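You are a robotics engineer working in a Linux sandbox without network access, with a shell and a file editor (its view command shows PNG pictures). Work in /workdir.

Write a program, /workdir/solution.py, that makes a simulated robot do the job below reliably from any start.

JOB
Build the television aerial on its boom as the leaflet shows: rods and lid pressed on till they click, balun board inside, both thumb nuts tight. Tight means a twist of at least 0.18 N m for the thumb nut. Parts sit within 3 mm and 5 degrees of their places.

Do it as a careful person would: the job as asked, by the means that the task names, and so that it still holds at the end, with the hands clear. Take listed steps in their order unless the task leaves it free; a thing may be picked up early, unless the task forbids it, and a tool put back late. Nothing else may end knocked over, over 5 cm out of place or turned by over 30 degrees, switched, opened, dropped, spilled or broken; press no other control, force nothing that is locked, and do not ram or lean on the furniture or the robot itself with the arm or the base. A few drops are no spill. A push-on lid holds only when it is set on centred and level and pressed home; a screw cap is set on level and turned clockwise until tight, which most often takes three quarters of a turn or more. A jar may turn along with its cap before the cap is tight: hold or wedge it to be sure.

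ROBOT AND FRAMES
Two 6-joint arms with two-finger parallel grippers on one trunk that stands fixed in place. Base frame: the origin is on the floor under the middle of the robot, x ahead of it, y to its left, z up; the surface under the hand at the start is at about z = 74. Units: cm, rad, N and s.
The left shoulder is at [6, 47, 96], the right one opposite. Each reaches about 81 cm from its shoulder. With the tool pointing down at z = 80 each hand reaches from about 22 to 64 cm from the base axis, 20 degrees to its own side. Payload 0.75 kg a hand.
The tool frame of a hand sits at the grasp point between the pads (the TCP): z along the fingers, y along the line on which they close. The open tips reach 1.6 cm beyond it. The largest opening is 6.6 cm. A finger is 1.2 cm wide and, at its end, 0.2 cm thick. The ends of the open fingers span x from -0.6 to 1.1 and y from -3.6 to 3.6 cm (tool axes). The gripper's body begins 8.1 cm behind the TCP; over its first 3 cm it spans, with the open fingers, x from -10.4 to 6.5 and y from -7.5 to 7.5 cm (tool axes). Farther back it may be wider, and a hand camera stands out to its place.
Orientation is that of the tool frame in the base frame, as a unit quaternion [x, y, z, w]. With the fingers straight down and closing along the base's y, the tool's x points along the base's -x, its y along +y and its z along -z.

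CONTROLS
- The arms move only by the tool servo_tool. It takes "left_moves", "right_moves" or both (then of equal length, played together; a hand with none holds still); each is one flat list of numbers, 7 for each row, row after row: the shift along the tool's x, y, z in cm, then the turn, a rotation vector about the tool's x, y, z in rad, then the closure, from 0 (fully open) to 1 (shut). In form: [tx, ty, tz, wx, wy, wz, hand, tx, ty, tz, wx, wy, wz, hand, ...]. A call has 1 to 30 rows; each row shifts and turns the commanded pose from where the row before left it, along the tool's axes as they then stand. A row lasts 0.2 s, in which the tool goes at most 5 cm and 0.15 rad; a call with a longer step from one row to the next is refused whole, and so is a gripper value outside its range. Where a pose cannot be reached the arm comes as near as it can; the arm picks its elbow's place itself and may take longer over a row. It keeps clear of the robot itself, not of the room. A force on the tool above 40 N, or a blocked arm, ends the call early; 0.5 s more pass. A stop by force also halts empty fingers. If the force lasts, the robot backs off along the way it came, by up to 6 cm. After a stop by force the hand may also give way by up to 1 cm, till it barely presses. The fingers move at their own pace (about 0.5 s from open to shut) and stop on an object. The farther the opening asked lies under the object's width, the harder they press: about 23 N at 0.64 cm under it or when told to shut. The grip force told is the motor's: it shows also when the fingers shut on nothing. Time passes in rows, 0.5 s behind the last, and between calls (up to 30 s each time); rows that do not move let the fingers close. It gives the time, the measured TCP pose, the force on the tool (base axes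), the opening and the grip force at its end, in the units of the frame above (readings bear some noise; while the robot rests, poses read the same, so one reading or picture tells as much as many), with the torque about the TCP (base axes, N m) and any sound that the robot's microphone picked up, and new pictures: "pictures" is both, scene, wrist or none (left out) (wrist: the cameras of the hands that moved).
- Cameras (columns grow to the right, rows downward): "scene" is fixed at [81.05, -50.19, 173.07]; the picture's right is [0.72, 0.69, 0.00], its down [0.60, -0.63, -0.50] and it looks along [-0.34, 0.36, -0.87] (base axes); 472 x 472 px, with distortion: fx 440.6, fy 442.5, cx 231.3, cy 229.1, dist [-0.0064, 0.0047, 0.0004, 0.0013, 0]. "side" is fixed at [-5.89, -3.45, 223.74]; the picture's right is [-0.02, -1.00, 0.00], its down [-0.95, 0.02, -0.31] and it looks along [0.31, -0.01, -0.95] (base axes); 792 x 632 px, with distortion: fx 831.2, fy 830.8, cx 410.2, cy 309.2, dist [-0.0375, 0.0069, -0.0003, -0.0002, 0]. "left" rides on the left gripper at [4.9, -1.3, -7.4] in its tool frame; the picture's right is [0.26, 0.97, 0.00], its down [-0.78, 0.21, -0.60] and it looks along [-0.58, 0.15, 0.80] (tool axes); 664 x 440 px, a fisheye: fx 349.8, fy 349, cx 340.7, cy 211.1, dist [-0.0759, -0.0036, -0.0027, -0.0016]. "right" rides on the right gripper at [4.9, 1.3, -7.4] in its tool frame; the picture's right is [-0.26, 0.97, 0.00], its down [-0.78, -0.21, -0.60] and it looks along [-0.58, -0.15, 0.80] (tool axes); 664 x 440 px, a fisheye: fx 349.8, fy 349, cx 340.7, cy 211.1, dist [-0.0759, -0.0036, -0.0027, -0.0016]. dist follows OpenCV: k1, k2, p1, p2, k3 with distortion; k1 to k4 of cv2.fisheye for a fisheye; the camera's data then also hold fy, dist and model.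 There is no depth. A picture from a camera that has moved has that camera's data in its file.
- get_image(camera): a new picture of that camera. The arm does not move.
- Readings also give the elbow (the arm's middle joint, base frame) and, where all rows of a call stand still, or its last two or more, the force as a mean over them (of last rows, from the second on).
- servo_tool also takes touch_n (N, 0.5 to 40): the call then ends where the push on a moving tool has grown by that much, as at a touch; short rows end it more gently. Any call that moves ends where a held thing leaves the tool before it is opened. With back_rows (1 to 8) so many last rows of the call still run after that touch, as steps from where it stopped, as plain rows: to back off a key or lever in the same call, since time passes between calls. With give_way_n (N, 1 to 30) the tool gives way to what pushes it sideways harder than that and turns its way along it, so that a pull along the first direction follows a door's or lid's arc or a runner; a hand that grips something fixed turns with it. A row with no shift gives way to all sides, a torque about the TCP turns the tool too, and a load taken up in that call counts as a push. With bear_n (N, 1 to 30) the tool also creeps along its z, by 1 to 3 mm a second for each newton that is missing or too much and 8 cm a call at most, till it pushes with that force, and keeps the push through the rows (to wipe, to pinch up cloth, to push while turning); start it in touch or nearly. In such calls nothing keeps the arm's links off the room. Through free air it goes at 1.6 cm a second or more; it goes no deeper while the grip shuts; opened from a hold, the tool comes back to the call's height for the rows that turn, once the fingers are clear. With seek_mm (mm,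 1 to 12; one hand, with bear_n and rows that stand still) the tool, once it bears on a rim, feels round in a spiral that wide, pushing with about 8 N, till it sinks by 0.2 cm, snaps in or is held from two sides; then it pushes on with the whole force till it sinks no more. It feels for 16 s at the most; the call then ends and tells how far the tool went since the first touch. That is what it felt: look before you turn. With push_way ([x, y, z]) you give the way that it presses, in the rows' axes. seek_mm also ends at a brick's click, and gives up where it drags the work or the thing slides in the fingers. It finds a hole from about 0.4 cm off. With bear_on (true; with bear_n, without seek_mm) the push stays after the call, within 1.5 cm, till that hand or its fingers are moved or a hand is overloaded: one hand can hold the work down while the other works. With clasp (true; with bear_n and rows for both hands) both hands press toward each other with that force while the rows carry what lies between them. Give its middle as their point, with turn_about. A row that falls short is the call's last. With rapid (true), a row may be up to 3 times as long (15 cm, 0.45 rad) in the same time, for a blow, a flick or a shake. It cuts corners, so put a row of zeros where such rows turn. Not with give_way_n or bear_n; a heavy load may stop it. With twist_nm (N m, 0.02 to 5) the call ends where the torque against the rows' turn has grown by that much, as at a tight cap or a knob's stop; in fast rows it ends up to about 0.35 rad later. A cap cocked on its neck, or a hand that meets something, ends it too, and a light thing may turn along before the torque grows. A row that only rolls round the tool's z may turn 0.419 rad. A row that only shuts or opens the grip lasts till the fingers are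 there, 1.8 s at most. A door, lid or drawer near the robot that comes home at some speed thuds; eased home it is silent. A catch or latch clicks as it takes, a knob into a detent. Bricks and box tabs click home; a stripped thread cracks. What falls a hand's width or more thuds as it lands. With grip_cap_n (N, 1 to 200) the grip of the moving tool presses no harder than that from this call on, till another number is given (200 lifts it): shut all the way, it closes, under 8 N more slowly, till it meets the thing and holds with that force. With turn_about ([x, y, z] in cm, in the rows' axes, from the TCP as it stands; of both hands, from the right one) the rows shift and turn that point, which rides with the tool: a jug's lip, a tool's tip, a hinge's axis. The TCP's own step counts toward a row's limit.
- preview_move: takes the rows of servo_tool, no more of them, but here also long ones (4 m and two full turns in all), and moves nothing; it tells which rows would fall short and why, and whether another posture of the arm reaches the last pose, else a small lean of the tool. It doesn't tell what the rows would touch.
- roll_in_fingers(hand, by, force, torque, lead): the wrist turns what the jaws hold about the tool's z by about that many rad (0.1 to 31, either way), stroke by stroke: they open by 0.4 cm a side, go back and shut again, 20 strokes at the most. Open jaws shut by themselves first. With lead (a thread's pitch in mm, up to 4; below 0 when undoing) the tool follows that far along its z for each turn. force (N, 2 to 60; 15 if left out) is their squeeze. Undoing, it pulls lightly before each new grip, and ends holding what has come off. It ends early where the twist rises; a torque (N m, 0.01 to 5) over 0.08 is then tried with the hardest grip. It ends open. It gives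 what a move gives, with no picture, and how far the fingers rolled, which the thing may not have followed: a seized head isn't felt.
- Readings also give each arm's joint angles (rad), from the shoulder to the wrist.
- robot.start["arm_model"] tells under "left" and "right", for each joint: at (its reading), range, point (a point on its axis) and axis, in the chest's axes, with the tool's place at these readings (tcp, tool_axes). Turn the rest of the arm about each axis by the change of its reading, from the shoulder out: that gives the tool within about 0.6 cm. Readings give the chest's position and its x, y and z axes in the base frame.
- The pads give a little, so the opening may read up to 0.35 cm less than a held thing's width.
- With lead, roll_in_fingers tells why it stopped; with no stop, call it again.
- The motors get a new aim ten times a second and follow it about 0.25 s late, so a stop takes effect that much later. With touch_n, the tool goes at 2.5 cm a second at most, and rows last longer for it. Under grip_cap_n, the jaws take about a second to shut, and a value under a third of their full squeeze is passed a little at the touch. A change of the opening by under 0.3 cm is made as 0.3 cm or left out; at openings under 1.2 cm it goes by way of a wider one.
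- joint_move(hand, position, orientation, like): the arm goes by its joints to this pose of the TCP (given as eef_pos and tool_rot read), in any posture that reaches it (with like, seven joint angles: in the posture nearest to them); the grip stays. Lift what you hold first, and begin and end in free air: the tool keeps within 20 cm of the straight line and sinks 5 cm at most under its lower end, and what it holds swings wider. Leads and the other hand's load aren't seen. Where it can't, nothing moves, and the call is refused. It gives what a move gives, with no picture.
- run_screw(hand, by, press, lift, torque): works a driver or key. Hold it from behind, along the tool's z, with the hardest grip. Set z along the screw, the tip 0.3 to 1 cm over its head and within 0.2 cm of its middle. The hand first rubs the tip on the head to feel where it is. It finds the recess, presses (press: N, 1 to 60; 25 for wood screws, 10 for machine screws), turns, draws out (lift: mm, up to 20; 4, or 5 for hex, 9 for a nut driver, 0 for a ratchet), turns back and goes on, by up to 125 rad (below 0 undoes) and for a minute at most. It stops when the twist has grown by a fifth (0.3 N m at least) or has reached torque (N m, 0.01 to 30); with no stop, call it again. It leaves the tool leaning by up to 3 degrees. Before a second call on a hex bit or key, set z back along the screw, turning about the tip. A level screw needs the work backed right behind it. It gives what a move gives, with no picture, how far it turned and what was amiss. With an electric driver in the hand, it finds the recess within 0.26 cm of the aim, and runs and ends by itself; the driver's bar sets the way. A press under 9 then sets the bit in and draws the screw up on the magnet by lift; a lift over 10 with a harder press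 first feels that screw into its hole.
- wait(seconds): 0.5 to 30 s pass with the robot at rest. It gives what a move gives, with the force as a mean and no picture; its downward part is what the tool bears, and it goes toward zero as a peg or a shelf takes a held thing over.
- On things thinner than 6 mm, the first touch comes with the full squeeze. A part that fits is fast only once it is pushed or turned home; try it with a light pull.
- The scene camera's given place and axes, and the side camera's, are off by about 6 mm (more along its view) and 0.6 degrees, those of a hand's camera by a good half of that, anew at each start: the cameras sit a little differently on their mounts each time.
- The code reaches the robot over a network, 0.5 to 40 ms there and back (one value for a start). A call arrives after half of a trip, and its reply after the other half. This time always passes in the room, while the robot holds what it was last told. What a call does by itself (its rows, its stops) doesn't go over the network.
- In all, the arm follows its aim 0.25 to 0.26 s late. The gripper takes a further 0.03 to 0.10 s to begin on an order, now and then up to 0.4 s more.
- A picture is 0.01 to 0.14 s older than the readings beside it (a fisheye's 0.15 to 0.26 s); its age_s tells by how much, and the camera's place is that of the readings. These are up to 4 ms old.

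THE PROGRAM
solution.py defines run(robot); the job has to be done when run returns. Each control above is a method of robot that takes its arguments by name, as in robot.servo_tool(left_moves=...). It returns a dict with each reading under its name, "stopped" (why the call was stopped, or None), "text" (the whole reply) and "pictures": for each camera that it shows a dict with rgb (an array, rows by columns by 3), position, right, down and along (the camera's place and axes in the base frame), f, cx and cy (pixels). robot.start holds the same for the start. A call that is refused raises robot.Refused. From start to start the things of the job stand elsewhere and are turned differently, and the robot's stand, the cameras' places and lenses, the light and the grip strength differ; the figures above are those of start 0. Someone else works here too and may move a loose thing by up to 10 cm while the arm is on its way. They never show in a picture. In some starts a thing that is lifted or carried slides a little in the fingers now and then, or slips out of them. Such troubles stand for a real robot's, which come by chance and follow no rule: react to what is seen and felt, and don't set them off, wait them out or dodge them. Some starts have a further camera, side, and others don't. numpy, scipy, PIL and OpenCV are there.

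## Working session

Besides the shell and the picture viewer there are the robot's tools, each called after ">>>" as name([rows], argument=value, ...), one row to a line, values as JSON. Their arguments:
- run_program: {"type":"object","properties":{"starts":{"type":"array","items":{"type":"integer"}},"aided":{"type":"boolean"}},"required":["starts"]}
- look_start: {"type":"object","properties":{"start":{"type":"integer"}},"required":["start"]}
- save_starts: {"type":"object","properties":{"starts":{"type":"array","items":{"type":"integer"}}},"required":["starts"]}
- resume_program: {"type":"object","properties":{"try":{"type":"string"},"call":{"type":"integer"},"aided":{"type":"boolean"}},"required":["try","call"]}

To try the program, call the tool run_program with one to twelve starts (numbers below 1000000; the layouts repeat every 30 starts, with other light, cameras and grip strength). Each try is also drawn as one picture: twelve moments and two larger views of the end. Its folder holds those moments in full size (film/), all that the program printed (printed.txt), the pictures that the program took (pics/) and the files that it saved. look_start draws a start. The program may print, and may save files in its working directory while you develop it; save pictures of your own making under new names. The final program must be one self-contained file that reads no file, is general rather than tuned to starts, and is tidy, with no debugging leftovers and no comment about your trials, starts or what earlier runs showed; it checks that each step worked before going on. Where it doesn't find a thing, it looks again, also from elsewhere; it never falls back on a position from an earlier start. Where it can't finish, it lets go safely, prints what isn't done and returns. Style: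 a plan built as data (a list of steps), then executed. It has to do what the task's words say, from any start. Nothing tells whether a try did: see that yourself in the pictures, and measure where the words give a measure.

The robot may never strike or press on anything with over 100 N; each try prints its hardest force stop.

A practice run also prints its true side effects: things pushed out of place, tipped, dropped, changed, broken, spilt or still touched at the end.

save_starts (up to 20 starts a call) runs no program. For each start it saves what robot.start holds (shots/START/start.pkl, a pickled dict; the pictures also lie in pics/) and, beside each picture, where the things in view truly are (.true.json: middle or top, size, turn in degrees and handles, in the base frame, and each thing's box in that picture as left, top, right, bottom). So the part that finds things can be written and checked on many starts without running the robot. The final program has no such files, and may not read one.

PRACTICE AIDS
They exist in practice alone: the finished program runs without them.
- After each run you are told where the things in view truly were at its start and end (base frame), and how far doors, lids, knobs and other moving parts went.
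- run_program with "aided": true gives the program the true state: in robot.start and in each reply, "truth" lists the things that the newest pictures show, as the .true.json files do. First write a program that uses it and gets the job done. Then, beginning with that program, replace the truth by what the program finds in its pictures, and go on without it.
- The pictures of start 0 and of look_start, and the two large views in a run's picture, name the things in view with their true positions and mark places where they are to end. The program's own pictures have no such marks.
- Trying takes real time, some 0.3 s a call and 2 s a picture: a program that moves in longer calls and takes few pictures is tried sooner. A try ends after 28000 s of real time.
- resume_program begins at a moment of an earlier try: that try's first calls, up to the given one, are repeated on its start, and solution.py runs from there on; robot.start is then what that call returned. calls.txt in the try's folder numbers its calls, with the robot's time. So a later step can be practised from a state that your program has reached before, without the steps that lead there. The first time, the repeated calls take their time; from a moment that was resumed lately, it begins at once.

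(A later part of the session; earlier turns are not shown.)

```bash
cd /workdir && cat src/g_plan.py src/k_run.py
```

```text
# ------------------------------------------------------- free room and routes

MOST_LEAN, LONGEST_REACH, MAP_SIZE = 62 * DEG, 59.9, (260, 140)
MARGINS = 3.8, 2.4, 1.2
TABLE_END = 66.0  # from the board's middle to the table's right end, which stands at a wall
# Where a carry may begin or end: the part's pose, the space around it, and the (arm, grasp) that holds it already.
End = namedtuple('End', 'T around hand', defaults=[None])
Hop = namedtuple('Hop', 'arm grasp source target')
Chain = namedtuple('Chain', 'first hops cost')


def ground(p):
    """The height of the boom's foot, the board or the table under points in the board's frame."""
    (low, high), p = np.transpose(FOOT), p[..., :2]
    on_foot = ((p > low[:2]) & (p < high[:2])).all(-1)
    return np.where((np.abs(p) < BOARD_SIZE / 2).all(-1), on_foot * high[2], -BOARD_THICK)


class Space:
    """The room that the table, the wall, the board and the given things (shape, pose) leave."""

    def __init__(self, board, things):
        self.board, self.back = board, inv(board)
        self.cloud = np.vstack([carry(board, BOARD.edge)] + [carry(T, shape.cloud) for shape, T in things])

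    def clearance(self, body, T, floor=True, most=1.5):
        p = carry(self.back @ T, body.corners)
        above = (p[:, 2] - ground(p)).min() + 0.15 if floor else most
        return min(above, TABLE_END - p[:, 0].max(), body.clearance((self.cloud - T[:3, 3]) @ T[:3, :3], most))

    def arm_clearance(self, arm, q, T, width, most=1.5):
        hand, wrist = hand_solid(width), T[:3, 3] - HAND_LENGTH * T[:3, 2]
        room = self.clearance(hand, T, most=most)
        if wrist[2] < BOARD_TOP + 24:
            forearm, p = arm.links(q)[2][:3, 3] - wrist, self.cloud - wrist
            room = min(room, norm(p - np.outer(np.clip(p @ forearm / FOREARM ** 2, 0, 1), forearm)).min() - 4.5)
        if min(T[0, 3], wrist[0]) < 36 and T[2, 3] < 95:
            room = min(room, ROBOT_BODY.clearance(np.vstack(carry(np.array([T, arm.forward(q)]), hand.cloud)), most + 1) - 0.8)
        return room

    def rooms(self, arm, q, T, width, load, most=1.5):
        """The room around the arm, and around its load (shape, pose in the tool's frame)."""
        return np.array([self.arm_clearance(arm, q, T, width, most),
                         self.clearance(load[0], T @ load[1], most=most) if load else most])

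    def free(self, arm, q, need, width, load=None):
        """Whether the arm and its load have the needed room in all these postures."""
        if np.isnan(q).any():
            return False
        tools, need = arm.tool_at(q), np.broadcast_to(need, (len(q), 2))
        return all((self.rooms(arm, q[i], tools[i], width, load, max(*need[i], 0) + 0.1) > need[i]).all()
                   for i in sorted(range(len(q)), key=lambda i: (i + 2) % 5))

    def speeds(self, arm, width, load, q):
        """How fast (cm a row) these postures may be passed: the less room, the slower."""
        rooms = [self.rooms(arm, joints, T, width, load, 4).min() for joints, T in zip(q, arm.tool_at(q))]
        return np.clip(1.3 * np.array(rooms), 1.4, FULL_SPEED)

    def ways_out(self, arm, T):
        home = unit((arm.shoulder - T[:3, 3]) * [1, 1, 0])
        return [unit(way) for way in (Z + 0.15 * home, Z - 2 * T[:3, 2], Z + home, Z + 0.3 * X, Z - X, 0.4 * Z - X, 0.4 * Z + X)]

    def way_out(self, arm, T, width, load=None):
        """A direction in which the tool can leave this pose, or None."""
        steps = np.array([[1], [2], [4], [6.5], [9], [12]])
        need = np.minimum(self.rooms(arm, arm.joints_for(T), T, width, load), 0.35) + 0.07 * (steps - 1.2)
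        return next((way for way in self.ways_out(arm, T)
                     if self.free(arm, arm.joints_for(shifted(T, steps * way)), need, width, load)), None)

    def lift(self, arm, T, width, load):
        """The shifts by which a part is best lifted, if need be sideways from under something; or None."""
        way = self.way_out(arm, T, width, load)
        if way is not None:
            return np.outer([1, 2], way)
        least = np.minimum(self.rooms(arm, arm.joints_for(T), T, width, load), 0.3) - 0.03
        ways = list(carry(turn(Z, np.arange(12) * np.pi / 6), -X))
        for length in (3, 6, 9, 12):
            shifts = {tuple(way): np.outer(np.arange(0, length + 1, 1.5), way) + 0.7 * Z for way in ways}
            ways = [way for way, d in shifts.items() if self.free(arm, arm.joints_for(shifted(T, d[-3:])), least, width, load)]
            for way in ways:
                if self.way_out(arm, shifted(T, shifts[way][-1]), width, load) is not None:
                    return shifts[way]
        return None

    def brink(self, load, T):
        """How far a load, with the tool at T, has ventured toward the table's front or ends, where it might fall off."""
        p = carry(self.back @ T @ load[1], load[0].middle)
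        return np.maximum(np.maximum(np.abs(p[..., 0]) - 44, -p[..., 1] - 11), 0)

    def route(self, arm, start, end, width, load=None, slack=1.5):
        """Postures that lead from one posture to another, with as wide a margin as can be had, and no higher than needed.

        Where it can be, a load is kept as well over the table as it is at the route's ends."""
        ends = [(q, arm.tool_at(q)) for q in (start, end)]
        tight = [(T, self.rooms(arm, q, T, width, load, MARGINS[0])) for q, T in ends]

        def clear(a, b, margin, cap, slope):
            """Whether the way from a to b keeps the margin, which near the route's ends may be as small as it is there."""
            if np.isnan([a, b]).any():
                return False
            q, need = postures_between(a, b, 2.5), margin * np.array([1, 0.8])
            tools, venture = arm.tool_at(q), 0
            for T, room in tight:
                far, turned = gap(tools, T)
                need = np.minimum(need, np.minimum(room, cap) - 0.1 + slope * np.maximum(far + 8 * turned - 1, 0)[:, None])
                venture = load and np.maximum(venture, self.brink(load, T) - 0.1 * norm(tools[:, :2, 3] - T[:2, 3]))
            return not (load and (self.brink(load, tools) > venture + slack).any()) and self.free(arm, q, need, width, load)

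        def exits(q, T):
            """Straight ways out of a posture, by the height that they reach."""
            found = [(T[2, 3], [q])]
            for way in self.ways_out(arm, T):
                knots = [q]
                for step in arm.joints_for(shifted(T, np.outer(np.arange(3, 28, 3), way))):
                    if not clear(knots[-1], step, 1.1, 0.35, 0.07):
                        break
                    knots = knots + [step]
                    found.append((T[2, 3] + 3 * (len(knots) - 1) * way[2], knots))
            return found

        if tight[1][1].min() < -0.1:
            return None
        if clear(start, end, MARGINS[0], MARGINS[0], 0.3):
            return [end]
        pairs = sorted(itertools.product(*(exits(*e) for e in ends)),
                       key=lambda p: len(p[0][1]) + len(p[1][1]) + 0.25 * abs(p[0][0] - p[1][0]))
        for margin in MARGINS:
            tried = Counter()
            for (za, out), (zb, back) in pairs:
                key = round(za / 3), round(zb / 3)
                tried[key] += 1
                if tried[key] < (2 if margin == MARGINS[0] else 4) and clear(out[-1], back[-1], margin, margin, 0.08 * margin):
                    return out[1:] + back[::-1]
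        return self.route(arm, start, end, width, load, 3 * slack) if load and slack < 10 else None

    def sweep(self, arm, T, width):
        """How far the hand, at T, can roll back (negative) and forth without touching anything."""
        def limit(sense):
            angles = sense * np.arange(0.1, 2.45, 0.1)
            postures = arm.joints_for(T @ turn(Z, angles))
            return sense * 0.1 * next((k for k, q in enumerate(postures) if not self.free(arm, q[None], 0.25, width)), len(angles))

        return limit(-1), limit(1)

    @staticmethod
    def cells(p):
        """The index of points (board's frame) in a map of the work area."""
        return tuple(np.clip(p[..., k] / 0.5 + n / 2 + 0.5, 0, n - 1).astype(int) for k, n in enumerate(MAP_SIZE))

    def heights(self):
        p, heights = carry(self.back, self.cloud), np.zeros(MAP_SIZE, np.float32)
        np.maximum.at(heights, self.cells(p), p[:, 2])
        return cv2.dilate(heights, np.ones((3, 3), np.uint8))

    def overhead(self, points, T):
        """How high the lowest of the points, carried by each pose, lies above whatever is under it."""
        batches = (carry(self.back @ batch, points) for batch in np.array_split(T, len(T) // 2000 + 1))
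        return np.concatenate([(p[..., 2] - self.heights[self.cells(p)]).min(-1) for p in batches])

    def open_places(self, kind, arms, near, count):
        """Poses in which the part could lie on the board, clear of things and well within reach, with their costs."""
        x, y = (a.ravel() for a in np.meshgrid(np.arange(-40.5, 41, 1.5), np.arange(-13.5, 13, 1.5)))
        grid = np.column_stack([x, y, 0 * x])
        lying = [kind.attitudes(rest, 15) for rest in kind.rests]
        lying, odd = np.concatenate(lying), np.repeat(np.arange(len(lying)) >= kind.common, [len(T) for T in lying])
        distance = 0.5 * cv2.distanceTransform((self.heights < 0.3).astype(np.uint8), cv2.DIST_L2, 5)
        outline = carry(lying, kind.shape.cloud[np.unique((kind.shape.cloud / 2.5).round(), axis=0, return_index=True)[1]])
        room = distance[self.cells(grid[:, None, None] + outline)].min(-1)
        far = np.array([norm(carry(self.board, grid)[:, :2] - arm.shoulder[:2]) for arm in arms])
        cost = 0.4 * np.maximum(6.5 - distance[self.cells(grid)], 0) + 0.15 * np.maximum(far.min(0) - 52, 0)
        cost += 0.02 * norm(grid[:, None] - carry(self.back, near)).min(1) + 0.4 * (y > 12.5) + 0.25 * np.maximum(-y - 10.5, 0)
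        cost = cost + 100 * (room.max(1) < 1.3)
        places, costs = [np.zeros((0, 4, 4))], [[]]
        for k in range(count):
            i = (cost + (k % 3 > 0) * 0.3 * np.maximum(far.max(0) - 56, 0)).argmin()
            if cost[i] < 100:
                fits = room[i] >= 1.3
                places.append(self.board @ shifted(lying[fits], grid[i]))
                costs.append(cost[i] + 1.5 * ramp(room[i, fits], 3, 1.3) + 8 * odd[fits])
                cost[norm(grid - grid[i]) < (2.9 if count < 50 else 2)] += 100
        return np.concatenate(places), np.concatenate(costs)


def strain(arm, T):
    """How awkward these tool poses are for the arm; infinite where it cannot take them."""
    q = arm.joints_for(T)
    reach = norm(T[..., :3, 3] - HAND_LENGTH * T[..., :3, 2] - arm.stand(arm.error)[:3] @ np.r_[arm.shoulder, 1])
    cost = 1.5 * (angle(T[..., :3, 2], -Z) / (45 * DEG)) ** 2 + 3 * ramp(reach, 55, 60) ** 2
    cost += 2 * ramp(np.minimum(q - JOINT_LOW, JOINT_HIGH - q).min(-1), 0.3, 0) + 0.1 * np.abs(q[..., 5])
    return np.where(np.isnan(cost) | (reach > LONGEST_REACH), np.inf, cost)


def swung(P, grasp, share=1):
    """The pose of a part that lay at P, once the fingers have turned it by this share of the grasp's skew."""
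    pinch = carry(P @ grasp.T, FINGERTIP)
    return shifted(turn(Z, share * grasp.skew) @ shifted(P, -pinch), pinch)


def makeshift_grasps(arms, kind, source, most):
    """The few best of the makeshift holds that can be had where the part lies; a bare rod may be taken askew."""
    P, found = source.T, []
    grasps = [g._replace(skew=skew * DEG, penalty=g.penalty + abs(skew) / 8) for g in kind.grasps
              if g.penalty >= MAKESHIFT and -(P @ g.T)[2, 2] > np.cos(MOST_LEAN)
              for skew in (range(-48, 49, 12) if g.width < 1 and abs((P @ g.T)[2, 1]) < 0.3 else [0])]
    if not grasps:
        return []
    tools = P @ np.array([g.T for g in grasps])
    pinches = carry(tools, FINGERTIP)
    tools = shifted(turn(Z, np.array([g.skew for g in grasps])) @ shifted(tools, -pinches), pinches)

    def fitting(grasp, T):
        """The grasp with an opening that passes the rod, where there is room for that and for the rod's swing."""
        for opening in (2.2, 3.0, 4.0) if grasp.skew else [grasp.opening]:
            if source.around.clearance(hand_solid(opening), T) < 0.2:
                return None
            if hand_solid(opening).clearance(carry(inv(T) @ P, kind.shape.cloud)) > (0.3 if grasp.skew else 0):
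                swing = [swung(P, grasp, share) for share in (0.5, 1) if grasp.skew]
                if all(source.around.clearance(kind.shape, raised(S, 0.1), floor=False) > 0.2 for S in swing):
                    return grasp._replace(opening=opening)
                return None

    for arm in arms:
        cost = strain(arm, tools) + [g.penalty for g in grasps]
        found += itertools.islice(filter(None, (fitting(grasps[i], tools[i]) for i in cost.argsort()[:np.isfinite(cost).sum()])), most)
    return found


def plan_hops(arms, kind, sources, goals, space, shunned=(), harder=False):
    """The cheapest chain of carries that takes a part from one of the sources to one of the goals, or else just aside.

    In between, the part is set down on the board to be taken anew. Places and holds form a graph, whose links are
    checked for room only when a chain uses them."""
    ends, first, fixed = sources + goals, len(sources), len(sources) + len(goals)
    spots, budget = (80, 800) if harder else (24, 400)
    places, toll = space.open_places(kind, arms, np.array([end.T[:3, 3] for end in ends]), spots)
    places, toll = np.concatenate([[end.T for end in ends], places]), np.r_[np.zeros(fixed), toll / 2]
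    is_goal = (np.arange(len(places)) >= first) & (np.arange(len(places)) < fixed)
    grasps = [g for g in kind.grasps if g.penalty < MAKESHIFT]
    owner = [-1] * len(grasps)
    for k, source in enumerate(sources):
        grasps += [source.hand[1]] if source.hand else makeshift_grasps(arms, kind, source, spots // first)
        owner += [k] * (len(grasps) - len(owner))
    held, owner = np.array([g.T for g in grasps]), np.array(owner)
    limit = np.where(is_goal[:, None], [(g.lean or -1) * DEG for g in grasps], MOST_LEAN)
    allowed = -places[:, 2, :3] @ held[:, :3, 2].T > np.where(limit < 0, 2, np.cos(limit))
    for k, source in enumerate(sources):
        allowed[k] = (owner == k) | allowed[k] & (owner < 0) & (source.hand is None)
    at, by = np.nonzero(allowed)
    tools, keep = places[at] @ held[by], at < fixed
    for i in np.flatnonzero(owner[by] == at):
        tools[i] = swung(places[at[i]], grasps[by[i]]) @ held[by[i]]
    for opening in {g.opening for g in grasps}:
        these = np.array([g.opening == opening for g in grasps])[by]
        keep[these] |= space.overhead(hand_solid(opening).corners, tools[these]) > 0.04
    at, by, tools = at[keep], by[keep], tools[keep]
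    base = 5 + toll[at] + np.array([g.penalty for g in grasps])[by] / 2
    cost = np.array([base + strain(arm, tools) * np.where(is_goal[at], 2, 1) for arm in arms])
    if sources[0].hand:
        cost[:, at == 0] = [[5 if arm is sources[0].hand[0] else np.inf] for arm in arms]
    side, link = np.nonzero(np.isfinite(cost))
    size = len(places) + len(arms) * len(grasps)
    graph = csr_matrix((cost[side, link], (at[link], len(places) + side * len(grasps) + by[link])), shape=(size, size))

    def parts(node):
        k, g = divmod(node - len(places), len(grasps))
        return arms[k], grasps[g]

    def extra_cost(place, node):
        """What a link costs on top for want of room."""
        if place < first and sources[place].hand:
            return 0
        arm, grasp = parts(node)
        P = swung(places[place], grasp, place < first)
        T, load = P @ grasp.T, (kind.shape, inv(grasp.T))
        around = ends[place].around if place < fixed else space
        opening = min(grasp.opening, grasp.width + 0.8) if is_goal[place] else grasp.opening
        q = arm.joints_for(np.array([T, T @ pose(-2.5 * Z)]))
        if np.isnan(q).any() or not around.free(arm, q[1:], 0.25, opening):
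            return np.inf
        room = around.arm_clearance(arm, q[0], T, opening)
        if room < 0.2 or place >= fixed and around.clearance(kind.shape, raised(P, 0.1), floor=False) < 0.8:
            return np.inf
        if around.way_out(arm, T @ pose(-2.5 * Z), opening) is None:
            return np.inf
        caged = around.way_out(arm, raised(T, kind.gates[0] + 0.4 if is_goal[place] else 0), grasp.width, load) is None
        if caged and not (harder and place < first and around.lift(arm, T, grasp.width, load) is not None):
            return np.inf
        return 4 * ramp(room, 0.5, 0.2) + 2 * caged + 6 * sum(a is arm and max(gap(S, T)) < 0.5 for a, S in shunned)

    checked = set()
    for _ in range(budget):
        far, before, _ = dijkstra(graph, False, range(first), True, min_only=True, limit=200)
        targets = far[first:fixed if goals else len(places)]
        if not np.isfinite(targets).any():
            return None
        chain = [first + targets.argmin()]
        while chain[0] >= first:
            chain.insert(0, before[chain[0]])
        links = [(min(pair), max(pair)) for pair in zip(chain, chain[1:])]
        fresh = [link for link in sorted(links) if link not in checked]
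        if not fresh:
            hops = [Hop(*parts(node), places[a], places[b]) for a, node, b in zip(chain[::2], chain[1::2], chain[2::2])]
            return Chain(chain[0], hops, far[chain[-1]])
        for link in fresh:
            checked.add(link)
            graph[link] += extra_cost(*link)
    return None


def plan_harder(*problem, **options):
    return plan_hops(*problem, **options) or plan_hops(*problem, **options, harder=True)


PLAN = [
    Step('press on the four short rods', SHORT_ROD, [(x, 0, 7.4) for x in HOLES[:4]], Builder.press_on),
    Step('press on the four long rods', LONG_ROD, [(x, 0, 7.4) for x in HOLES[4:]], Builder.press_on),
    Step('set the dipole on its stud', DIPOLE, [(12.5, 0, 7.5)], Builder.rest_on),
    Step("tighten the dipole's thumb nut", NUT, [(STUDS[0], 0, 9.3)], Builder.screw_on),
    Step('lay the balun board in', BALUN, [(12.5, 0, 9.25)], Builder.rest_on),
    Step('press on the lid', LID, [(12.5, 0, 9.6)], Builder.press_on),
    Step('set the reflector on its stud', REFLECTOR, [(21.4, 0, 3.25)], Builder.rest_on),
    Step("tighten the reflector's thumb nut", NUT, [(STUDS[1], 0, 9.3)], Builder.screw_on),
]


def run(robot):
    builder = Builder(robot, PLAN)
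    builder.survey()
    while left := [step for step in PLAN if builder.open_seats(step)]:
        if not builder.complete(left[0]):
            print('Not done:', '; '.join(step.what for step in left))
            break
    builder.withdraw()
```

```bash
cd /workdir && cat src/c_things.py && cat dev/seeks.py dev/x_drops.py && cat /tmp/f.py
```

```text
# -------------------------------------------------------------------- things
# Each part is drawn as it stands on the boom: x along the boom, z up, its lowest point at z = 0.

BOARD_TOP, BOARD_SIZE, BOARD_THICK = 74.8, np.array([90.0, 34.0]), 0.8
BOOM_TOP, FOOT = 8.7, ((-20, 17), (-4, 4), (0, 0.95))
HOLES = -25.55 + 4.6 * np.arange(8)
STUDS = (17.0, 25.7)
OPENING = 6.6
LEAFLET_WIDTH, LEAFLET_SLOPE = 42.3, np.array([0, 15.0, 26.0])


def sides(a, b):
    """The limits from a to b, and their mirror image."""
    return [(a, b), (-b, -a)]


def board_shape():
    return Shape([box(*BOARD_SIZE, (-BOARD_THICK, 0), 'blue', 1.5)])


def border_shape():
    """Bands on either side of the board's edge, by which it is first found in a picture."""
    (x, y), z = BOARD_SIZE / 2, (-0.1, 0)
    return Shape([strip for a, b, colour in ((-2.5, 0, 'blue'), (0, 2.5, 'unblue')) for strip in
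                  [box(2 * x, s, z, colour, 1.2) for s in sides(y + a, y + b)]
                  + [box(s, 2 * y - 5, z, colour, 1.2) for s in sides(x + a, x + b)]])


def boom_shape():
    tube = (BOOM_TOP - 1.5, BOOM_TOP)
    return Shape([box(54.55, 1.5, tube, 'metal', 0.6), box(*FOOT, 'grey', 0.9)]
                 + [box(x, 1.5, tube, 'black', 0.4) for x in sides(27.275, 27.6)]
                 + [box((x - 1, x + 1), 1.45, (FOOT[2][1], tube[0]), 'black', 0.6) for x in (-13.9, 9.9)]
                 + [bore((x, 0, BOOM_TOP), 0.26) for x in HOLES]
                 + [cylinder((x, 0, BOOM_TOP), (x, 0, 10.5), 0.25, 'metal', 0.25) for x in STUDS])


def leaflet_shape():
    """The leaflet with its prop and a little room around them; the origin is the middle of its lower edge."""
    side = [-0.6 * Y, LEAFLET_SLOPE + [0, -0.3, 0.6], LEAFLET_SLOPE + Y, (LEAFLET_SLOPE[1] + 2) * Y]
    return Shape([solid([p + s * (LEAFLET_WIDTH / 2 + 0.8) * X for p in side for s in (-1, 1)], 'grey', 1.0)])


def rod_shape(length, colour):
    leg = (1.3, 0), (1.3, 1.4), (0.8, 1.4), (0.8, 0.2), (1.0, 0)
    return Shape([box(1.8, 2.57, (1.4, 3.1), colour), cylinder((0, -length / 2, 2.3), (0, length / 2, 2.3), 0.4, 'metal'),
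                  cylinder(0.9 * Z, 1.4 * Z, 0.22, colour, sides=8)]
                 + [solid([(x, s * y, z) for x in (-0.9, 0.9) for y, z in leg], colour) for s in (-1, 1)])


def nut_shape():
    return Shape([cylinder((0, 0, 1.68), (0, 0, 3.4), 1.28, 'red', 0.3, 24),
                  cylinder((0, 0, 0), (0, 0, 1.68), 0.9, 'red', 0.3, 20), bore((0, 0, 0), 0.28, -Z)])


def balun_shape():
    return Shape([box(3.5, 4.3, (0, 0.18), 'green'), box(2.0, 2.6, (0.18, 2.2), 'tin')])


def walls(outer, inner, z, colour):
    (x, y), (u, v) = outer, inner
    return [box(s, 2 * y, z, colour) for s in sides(u, x)] + [box(2 * u, s, z, colour) for s in sides(v, y)]


def lid_shape():
    return Shape([box(5.0, 5.8, (2.3, 2.6), 'yellow')] + walls((2.5, 2.9), (2.33, 2.73), (0, 2.3), 'yellow'))


def dipole_shape():
    floor, ledge, top = 1.7, 2.12, 2.8
    pieces = [box(5.0, 5.8, (1.3, floor), 'grey'), box((2.5, 5.7), 2.6, (1.3, 1.8), 'grey'), bore((4.5, 0, 1.8), 0.33)]
    pieces += [box((-2.5, 5.7), y, (0, 1.3), 'grey') for y in sides(0.8, 1.3)]
    for outer, z in (((2.5, 2.9), (floor, ledge)), ((2.165, 2.565), (ledge, top))):
        pieces += walls(outer, (1.87, 2.285), z, 'grey')
    for s in (-1, 1):
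        bend = [(1.43 * np.cos(t), s * (9.6 + 1.43 * np.sin(t)), 1.7) for t in np.linspace(0, np.pi, 6)]
        loop = [(1.43, s * 2.9, 1.7)] + bend + [(-1.43, s * 2.9, 1.7)]
        pieces += [cylinder(a, b, 0.28, 'metal', 0.5, 12) for a, b in zip(loop, loop[1:])]
    return Shape(pieces)


def reflector_shape():
    return Shape([box(1.76, 2.55, (5.45, 10.9), 'black', 0.3), box((0.88, 5.47), 2.55, (5.45, 6.04), 'black', 0.3),
                  bore((4.3, 0, 6.04), 0.33)]
                 + [box((-1.2, 2.3), y, (0, 5.45), 'black', 0.3) for y in sides(0.8, 1.275)]
                 + [cylinder((0, s * 1.275, z), (0, s * 12, z), 0.39, 'metal', 0.6)
                    for s in (-1, 1) for z in (0.45, 3.12, 7.15, 9.55)])


def finger_blades(width):
    tip = [(x, y, 1.6) for x in (-0.14, 0.86) for y in (0.015, 0.17)]
    root = [(x, y, -4.0) for x, y in ((-2.05, 0.52), (1.92, 0.6), (1.98, 2.58), (-2.05, 2.0))]
    return [solid((np.array(tip + root) + width / 2 * Y) * [1, s, 1], 'grey', 0.3) for s in (-1, 1)]


def finger_roots(width):
    side = (-2.1, -3.8), (1.95, -3.75), (2.5, -4.3), (2.85, -5.0), (2.85, -5.8), (2.2, -6.6), (2.0, -8.2), (-2.9, -8.2), (-2.9, -6)
    corners = np.array([(x, y + width / 2, z) for x, z in side for y in (0.55, 2.95)])
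    return [solid(corners * [1, s, 1], 'grey', 1.0) for s in (-1, 1)]


@functools.cache
def hand_solid(width):
    """The fingers, the rail, the bracket on one side of it, the camera on the other, and the wrist."""
    bracket = (-9.8, -9.3), (-12.1, -12.5), (-8.1, -14.7), (-3.5, -14), (-3.5, -9.3)
    camera = (6.5, 1.3, -8.1), (5.6, 2.6, -7.1), (2, 2.6, -7.1), (2, 2.8, -10.8), (6.5, 2.8, -10.8)
    return Solid(finger_blades(width) + finger_roots(width)
                 + [box((-2.7, 2.4), 15.2, (-10.6, -7.8), 'grey'), cylinder(-9 * Z, -23 * Z, 4.4, 'grey', sides=8),
                    solid([(x, y, z) for x, z in bracket for y in (-2.5, 2.5)], 'grey'),
                    solid([(x, s * y, z) for x, y, z in camera for s in (-1, 1)], 'grey')])


# A pinch: the point between the fingers, their closing line, the width there, how far the tips reach past the point,
# a penalty, the most lean at which the part may be fitted from this hold (None: only carried), and the tips' middle.
# A grasp: the tool's pose in the part's frame; where the fingers come askew, they turn the part by skew as they shut.
FINGERTIP, MAKESHIFT = np.array([0.36, 0, 1.6]), 3
Pinch = namedtuple('Pinch', 'point line width past penalty lean tip', defaults=[None, FINGERTIP])
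Grasp = namedtuple('Grasp', 'T width opening penalty lean skew', defaults=[0])


class Kind:
    """A sort of part: its shape, how often it looks the same in a turn, the heights over its seat at which it may catch
    on the way down, which way is down as it commonly lies and as it may lie after a fall, and how it can be held."""

    def __init__(self, name, shape, folds, gates, downs, odd_downs, pinches):
        self.name, self.shape, self.folds, self.gates, self.pinches = name, shape, folds, gates, pinches
        self.rests, self.common = [self.resting(unit(down)) for down in downs + odd_downs], len(downs)

    def resting(self, down):
        T = turn(unit(np.cross(down, -Z) + 1e-9 * Y), angle(down, -Z))
        x, y, _ = carry(T, self.shape.middle)
        return shifted(T, [-x, -y, -carry(T, self.shape.corners)[:, 2].min()])

    def attitudes(self, rest, step):
        """The rest at all headings that look different, so many degrees apart."""
        return turn(Z, np.arange(0, 360 / (self.folds if abs(rest[2, 2]) > 0.99 else 1), step) * DEG) @ rest

    def look_alikes(self, T, gaze):
        """Where a part that seems to lie at T may lie instead: on any of its rests, square to T and on the same line of sight."""
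        along, heart = T[:3, 1 if abs(T[2, 1]) < 0.7 else 0], self.shape.middle * Z
        poses = turn(Z, np.arctan2(along[1], along[0])) @ np.concatenate([self.attitudes(rest, 90) for rest in self.rests])
        poses = poses[(np.abs(poses[:, :3, 1] @ T[:3, 1]) > 0.7) | (self.shape.radius < 5)]
        seen, hearts = carry(T, heart), carry(poses, heart)
        hearts_seen = seen + np.outer(hearts[:, 2] + ground(seen) - seen[2], gaze / gaze[2])
        return shifted(poses, (hearts_seen - hearts) * [1, 1, 0])

    def lies_oddly(self, T):
        return np.argmin([angle(T[2, :3], rest[2, :3]) for rest in self.rests]) >= self.common

    def twin(self, T, like):
        """Of the poses in which the part looks as at T, the one that is turned least from like."""
        twins = T @ turn(Z, np.arange(0, 360, 1 if self.folds > 2 else 360 / self.folds) * DEG)
        return twins[gap(like, twins)[1].argmin()]

    def cores(self):
        """For each rest, points just under the faces that show from above, as many of each colour, and their colours."""
        shape, cores = self.shape, []
        for T in self.rests:
            up = T[2, :3]
            shown = shape.area * np.maximum(shape.normal @ up + 0.4, 0) * (shape.face_colour != COLOURS.index('hole'))
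            shown *= ~shape.hides(shape.centre + 200 * up, shape.face + 0.1 * shape.normal)
            area = np.cumsum(shown / (np.bincount(shape.face_colour, shown)[shape.face_colour] + 0.5))
            i = np.searchsorted(area, (np.arange(60) + 0.5) / 60 * area[-1])
            cores.append((shape.face[i] - 0.1 * shape.normal[i], shape.face_colour[i]))
        return cores

    def grasps(self):
        """The tool's poses in the part's frame, from all round each pinch, that leave the rest of the part free."""
        found = {}
        for point, line, width, past, penalty, lean, tip in self.pinches:
            opening = min(OPENING, round(width + (1.4 if width > 1 else 0.9), 1))
            base = frame(point, line, Z if abs(line[1]) > 0.9 else Y)
            for T in base @ turn(Y, np.arange(0, 360, 10) * DEG):
                for T in T @ turn(Z, [0, np.pi]) @ pose(past * Z - tip):
                    points = carry(inv(T), self.shape.cloud)
                    proud = points[np.abs(points[:, 1]) > width / 2 + 0.05]
                    if min(hand_solid(opening).clearance(points), hand_solid(width).clearance(proud)) > 0.19:
                        for twin in turn(Z, np.arange(self.folds) * 2 * np.pi / self.folds) @ T:
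                            found.setdefault(tuple(twin.round(3).ravel()), Grasp(twin, width, opening, penalty, lean))
        return list(found.values())


def rod_kind(name, length, colour):
    return Kind(name, rod_shape(length, colour), 2, [1.3, 0.68], [-Z, X, Z], [],
                [Pinch((0, 0, 2.35), X, 1.8, 0.5, 0, 42), Pinch((0, 0, 1.1), Y, 2.6, 0.35, 0),
                 Pinch((0, 0, 1.1), Y, 2.6, 0.15, 1), Pinch((0.55, 0, 0.9), Y, 2.6, 0.3, 1)]
                + [Pinch((0, y, 2.3), rot(roll * DEG * Y) @ X, 0.8, past, y + abs(np.sin(2 * roll * DEG)) + 8 * (0.45 - past))
                   for y in (3.0, 4.5, length / 2 - 1.1) for roll in range(0, 180, 15) for past in (0.45, 0.28)])


SHORT_ROD, LONG_ROD = rod_kind('short rod', 12.5, 'orange'), rod_kind('long rod', 14.8, 'black')
NUT = Kind('thumb nut', nut_shape(), 12, [1.2], [-Z, X, Z], [],
           [Pinch((0, 0, 2.5), Y, 2.56, 0.7, 0, 1, 1.6 * Z), Pinch((0, 0, 2.5), Y, 2.56, 0.45, 0.2),
            Pinch((0, 0, 2.5), Y, 2.56, 0.25, 2.5), Pinch((0, 0, 1.7), Z, 3.4, 0.45, MAKESHIFT)])
LID = Kind('lid', lid_shape(), 2, [0.6], [-Z], [Z, X, Y],
           [Pinch((0, 0, 1.7), Y, 5.8, 0.6, 1, 22), Pinch((0, 0, 1.7), X, 5.0, 0.6, 0),
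            Pinch((0, 0, 1.3), Y, 5.8, 0.4, 2.5), Pinch((0, 0, 1.3), X, 5.0, 0.4, 1.5)]
           + [Pinch((x, y, 1.3), Z, 2.6, 0.7, MAKESHIFT) for x, y in ((2.35, 0), (0, 2.75))])
BALUN = Kind('balun board', balun_shape(), 2, [0.95], [-Z, Z, (2.02, 0, 0.75), (0, 2.02, 0.85)], [],
             [Pinch((0, 0, 1.55), X, 2.0, 0.4, 0, 22), Pinch((0, 0, 1.55), Y, 2.6, 0.4, 0, 22),
              Pinch((0, 0, 0.1), X, 3.5, 0.5, 2), Pinch((0, 0, 0.1), Y, 4.3, 0.5, 2), Pinch((0, 0, 1.1), Z, 2.2, 0.2, MAKESHIFT)])
DIPOLE = Kind('dipole', dipole_shape(), 1, [1.7], [-Z], [Z, -X],
              [Pinch((4.2, 0, 1.1), Y, 2.6, 0.5, 0, 32)] + [Pinch((0, y, 1.7), X, 5.0, 0.3, 1.5) for y in (-2.35, 2.35)]
              + [Pinch((0, y, 1.7), X, 3.42, 0.45, 2 + abs(y) / 2) for y in (-8.5, -5.5, 5.5, 8.5)])
REFLECTOR = Kind('reflector', reflector_shape(), 1, [5.45, 1.8], [-Z], [Z, -X, (5.45, 0, -3.17), (4.86, 0, 4.59)],
                 [Pinch((0, 0, 9.9), X, 1.8, 0.7, 0, 22), Pinch((0, 0, 8.35), Y, 2.6, 0.3, 2), Pinch((0, 0, 4.7), Y, 2.6, 0.3, 2)]
                 + [Pinch((0, y, z), Z, width, 0.45, 2 + abs(y) / 3) for y in (-7, -3, 3, 7) for z, width in ((1.8, 3.5), (8.35, 3.2))])
KINDS = [REFLECTOR, DIPOLE, LID, BALUN, NUT, SHORT_ROD, LONG_ROD]
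BOARD, BORDER, BOOM, LEAFLET = board_shape(), border_shape(), boom_shape(), leaflet_shape()
ROBOT_BODY = Solid([box((-40, 17.5), 160, (60, 83.3), 'grey')] + [box((-8, 20), y, (83, 89), 'grey') for y in sides(37, 57)])
# seeks.py RUN[:call]... : redo logged searches (two fresh views + take_stock); draws the finds
exec(open('/workdir/dev/lib.py').read())
def notes(e):
    N = {}
    for n in e['notes']: N.update(n)
    return N
WANT = {k: sum(len(s.seats) for s in PLAN if s.kind is k) for k in KINDS}
def seeks(run, calls=None):
    L = pickle.load(open('/workdir/runs/%s/log.pkl' % run, 'rb')); seen = False
    for i, e in enumerate(L):
        if not any(n.get('say', '').startswith('stock') for n in e['notes']): continue
        if not seen and 'start' in L[0]['call'] and L[0]['r'].get('t', 0) < 1: seen = True; continue
        if calls and i not in calls: continue
        js = [j for j in range(max(0, i - 6), i + 1) if 'camera' in notes(L[j]) and len(notes(L[j])['things']) < 14][-2:]
        if len(js) == 2 and any(n.get('say', '').startswith('stock') for n in L[js[0]]['notes']): js = js[1:]
        views = []
        for j in js:
            N = notes(L[j]); p = dict(L[j]['r']['pictures'][N['view']]); p['rgb'] = cv2.imdecode(p['rgb'], 1); v = View(p); v.camera = N['camera']
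            v.opening = L[j]['r'][N['view'] + '_width']
            class A: seat = N['seat']
            Bench.mask_fingers(A, v); v.discount(N['board']); views.append(v)
        if not views: continue
        bench = make_bench(N['board'], N['leaflet']); bench.parts = [Part(KIND[k], T) for k, T in N['things']]
        missing = {k: n - sum(p.kind is k for p in bench.parts) for k, n in WANT.items()}; missing = {k: n for k, n in missing.items() if n > 0}
        c = inv(bench.board) @ views[0].camera @ pose(inv(N['seat'])[:3, :3] @ unit(5.4 * Z - N['seat'][:3, 3]) * 29)
        yield i, bench, views, missing, np.clip(c[:2, 3] + [[-20], [20]], *WORK_AREA), L[i]['r'].get('truth') or []
NAMES = {'reflector': 'reflector grid', 'dipole': 'dipole', 'lid': 'dipole lid', 'balun board': 'balun board', 'thumb nut': 'thumb nut', 'short rod': 'short director rod', 'long rod': 'long director rod'}
if __name__ == '__main__':
    ims = []
    for a in sys.argv[1:]:
        if '=' in a: continue
        run, _, calls = a.partition(':')
        for i, bench, views, missing, patch, tr in seeks(run, calls and list(map(int, calls.split(',')))):
            n, t = len(bench.parts), time.time(); known = bench.things(); hints = bench.take_stock(views, missing, patch); out = []
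            for p in bench.parts[n:]:
                f = refine(p.kind, p.T, views, bench.board, known, jolt=NO_JOLT); c = carry(p.T, p.kind.shape.centre); P = carry(p.T, p.kind.shape.corners)[:, 2]
                ts = [x for x in tr if x['name'] == NAMES[p.kind.name]]; x = min(ts, key=lambda x: norm(x['centre'] - c)) if ts else None
                out.append('%s %s tilt %.0f z %.1f-%.1f sup %.2f fill %.2f n %d | true %s' % (p.kind.name, c.round(1), angle(p.T[:3, 2], Z) / DEG, P.min(), P.max(), f.support, f.fill, f.edges, x and (x['centre'], x['tilt'], x['foot_top_z'])))
            _print(run, i, [k.name for k in missing], '%.1f s' % (time.time() - t), out or 'NONE %d hints' % len(hints), flush=True)
            for v in views:
                im = overlay(v, [(p.kind.shape, p.T) for p in bench.parts[n:]], 0.7, col=(0, 255, 255)); cv2.putText(im, '%s %d' % (run, i), (5, 20), 0, .5, (255, 255, 255), 2); ims.append(im)
    if ims: mont(ims[:24], '/workdir/pics/m.png', 4)
def main(robot):
    b = Builder(robot, PLAN); b.survey()
    rnd = np.random.default_rng(int(abs(sum(robot.start['left_eef_pos'])) * 100))
    n = int(rnd.choice([3, 5, 7, 8])); REC.say('stage', n)
    while sum(p.fitted for p in b.bench.parts) < n:
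        step = next(s for s in PLAN if b.open_seats(s))
        try:
            if b.held: b.empty_hand(0)
            b.clear_doubts(); b.advance(step)
        except Setback as s: print(s)
    todo = b.bench.loose(); rnd.shuffle(todo); xs = list(rnd.permutation([-22, -12, -3, 6, 16, 25])) + list(rnd.uniform(-25, 25, 9))
    for part in todo:
        try:
            if b.held: b.empty_hand(2)
            if part not in b.bench.parts: continue
            bench, kind = b.bench, part.kind; space = bench.space(part); end = None
            chain = plan_harder(b.arms, kind, [End(part.T, space)], [], space)
            if not chain: continue
            hop = chain.hops[0]; arm = hop.arm
            for x in xs:
                for _ in range(12):
                    P = turn(Z, rnd.uniform(-.8, .8)) @ (part.T if rnd.random() < .5 else hop.target); P = shifted(P, carry(bench.board, [x, rnd.uniform(-3, 3), 0]) - carry(P, kind.shape.middle))
                    P = raised(P, BOARD_TOP + 11 + rnd.uniform(1, 4) - carry(P, kind.shape.corners)[:, 2].min())
                    T = P @ hop.grasp.T
                    if np.isfinite(strain(arm, T[None]))[0] and space.free(arm, arm.joints_for(T[None]), .5, hop.grasp.opening, (kind.shape, inv(hop.grasp.T))): end = T; break
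                if end is not None: break
            if end is None: continue
            xs.remove(x); b.pick(part, hop); b.travel(arm, end); REC.say('DROP', kind.name, x)
            b.let_go(arm, OPENING); bench.parts.remove(part); arm.line(raised(arm.tool, 4), 3)
            target, fresh = carry(bench.board, [x, 0, 0]), []
            arm = min(b.arms, key=lambda a: norm(a.shoulder - target))
            for heading in (-20, 100):
                T = bench.vantage(arm, target, heading, 29)
                if T is not None:
                    b.travel(arm, T, OPENING, bench.sky if bench.sky.clearance(hand_solid(OPENING), arm.tool) > 1 else None); fresh.append(bench.look(arm))
            REC.note(dropped=kind.name)
            bench.take_stock(fresh, {kind: 1}, np.clip(np.array([x, 0]) + [[-20], [20]], *WORK_AREA))
        except Setback as s: print(s)
def run(robot): harness(robot, main)
__name__='x'; exec(open('/workdir/dev/seeks.py').read())
for a in sys.argv[1:]:
  run,_,calls=a.partition(':')
  for i,bench,views,missing,patch,tr in seeks(run,calls and list(map(int,calls.split(',')))):
    known=bench.things(); scan=Scan(views,bench.board,patch)
    for kind in missing:
        t=time.time(); P=scan.tumbles(kind,known); _print(run,i,kind.name,'%.1f s'%(time.time()-t),[(x['centre'],x['tilt']) for x in tr if x['name']==NAMES[kind.name]][:1 if 'rod' not in kind.name else 4])
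        for T in P[:10]:
            f=refine(kind,T,views,bench.board,known,level=False); f=refine(kind,f.T,views,bench.board,known,level=False,jolt=NO_JOLT)
            _print('   ',carry(T,kind.shape.centre).round(1),'%.0f'%(angle(T[:3,2],Z)/DEG),'->',carry(f.T,kind.shape.centre).round(1),'%.0f'%(angle(f.T[:3,2],Z)/DEG),np.round(f[1:],2),'%.2f'%evidence(f))
```

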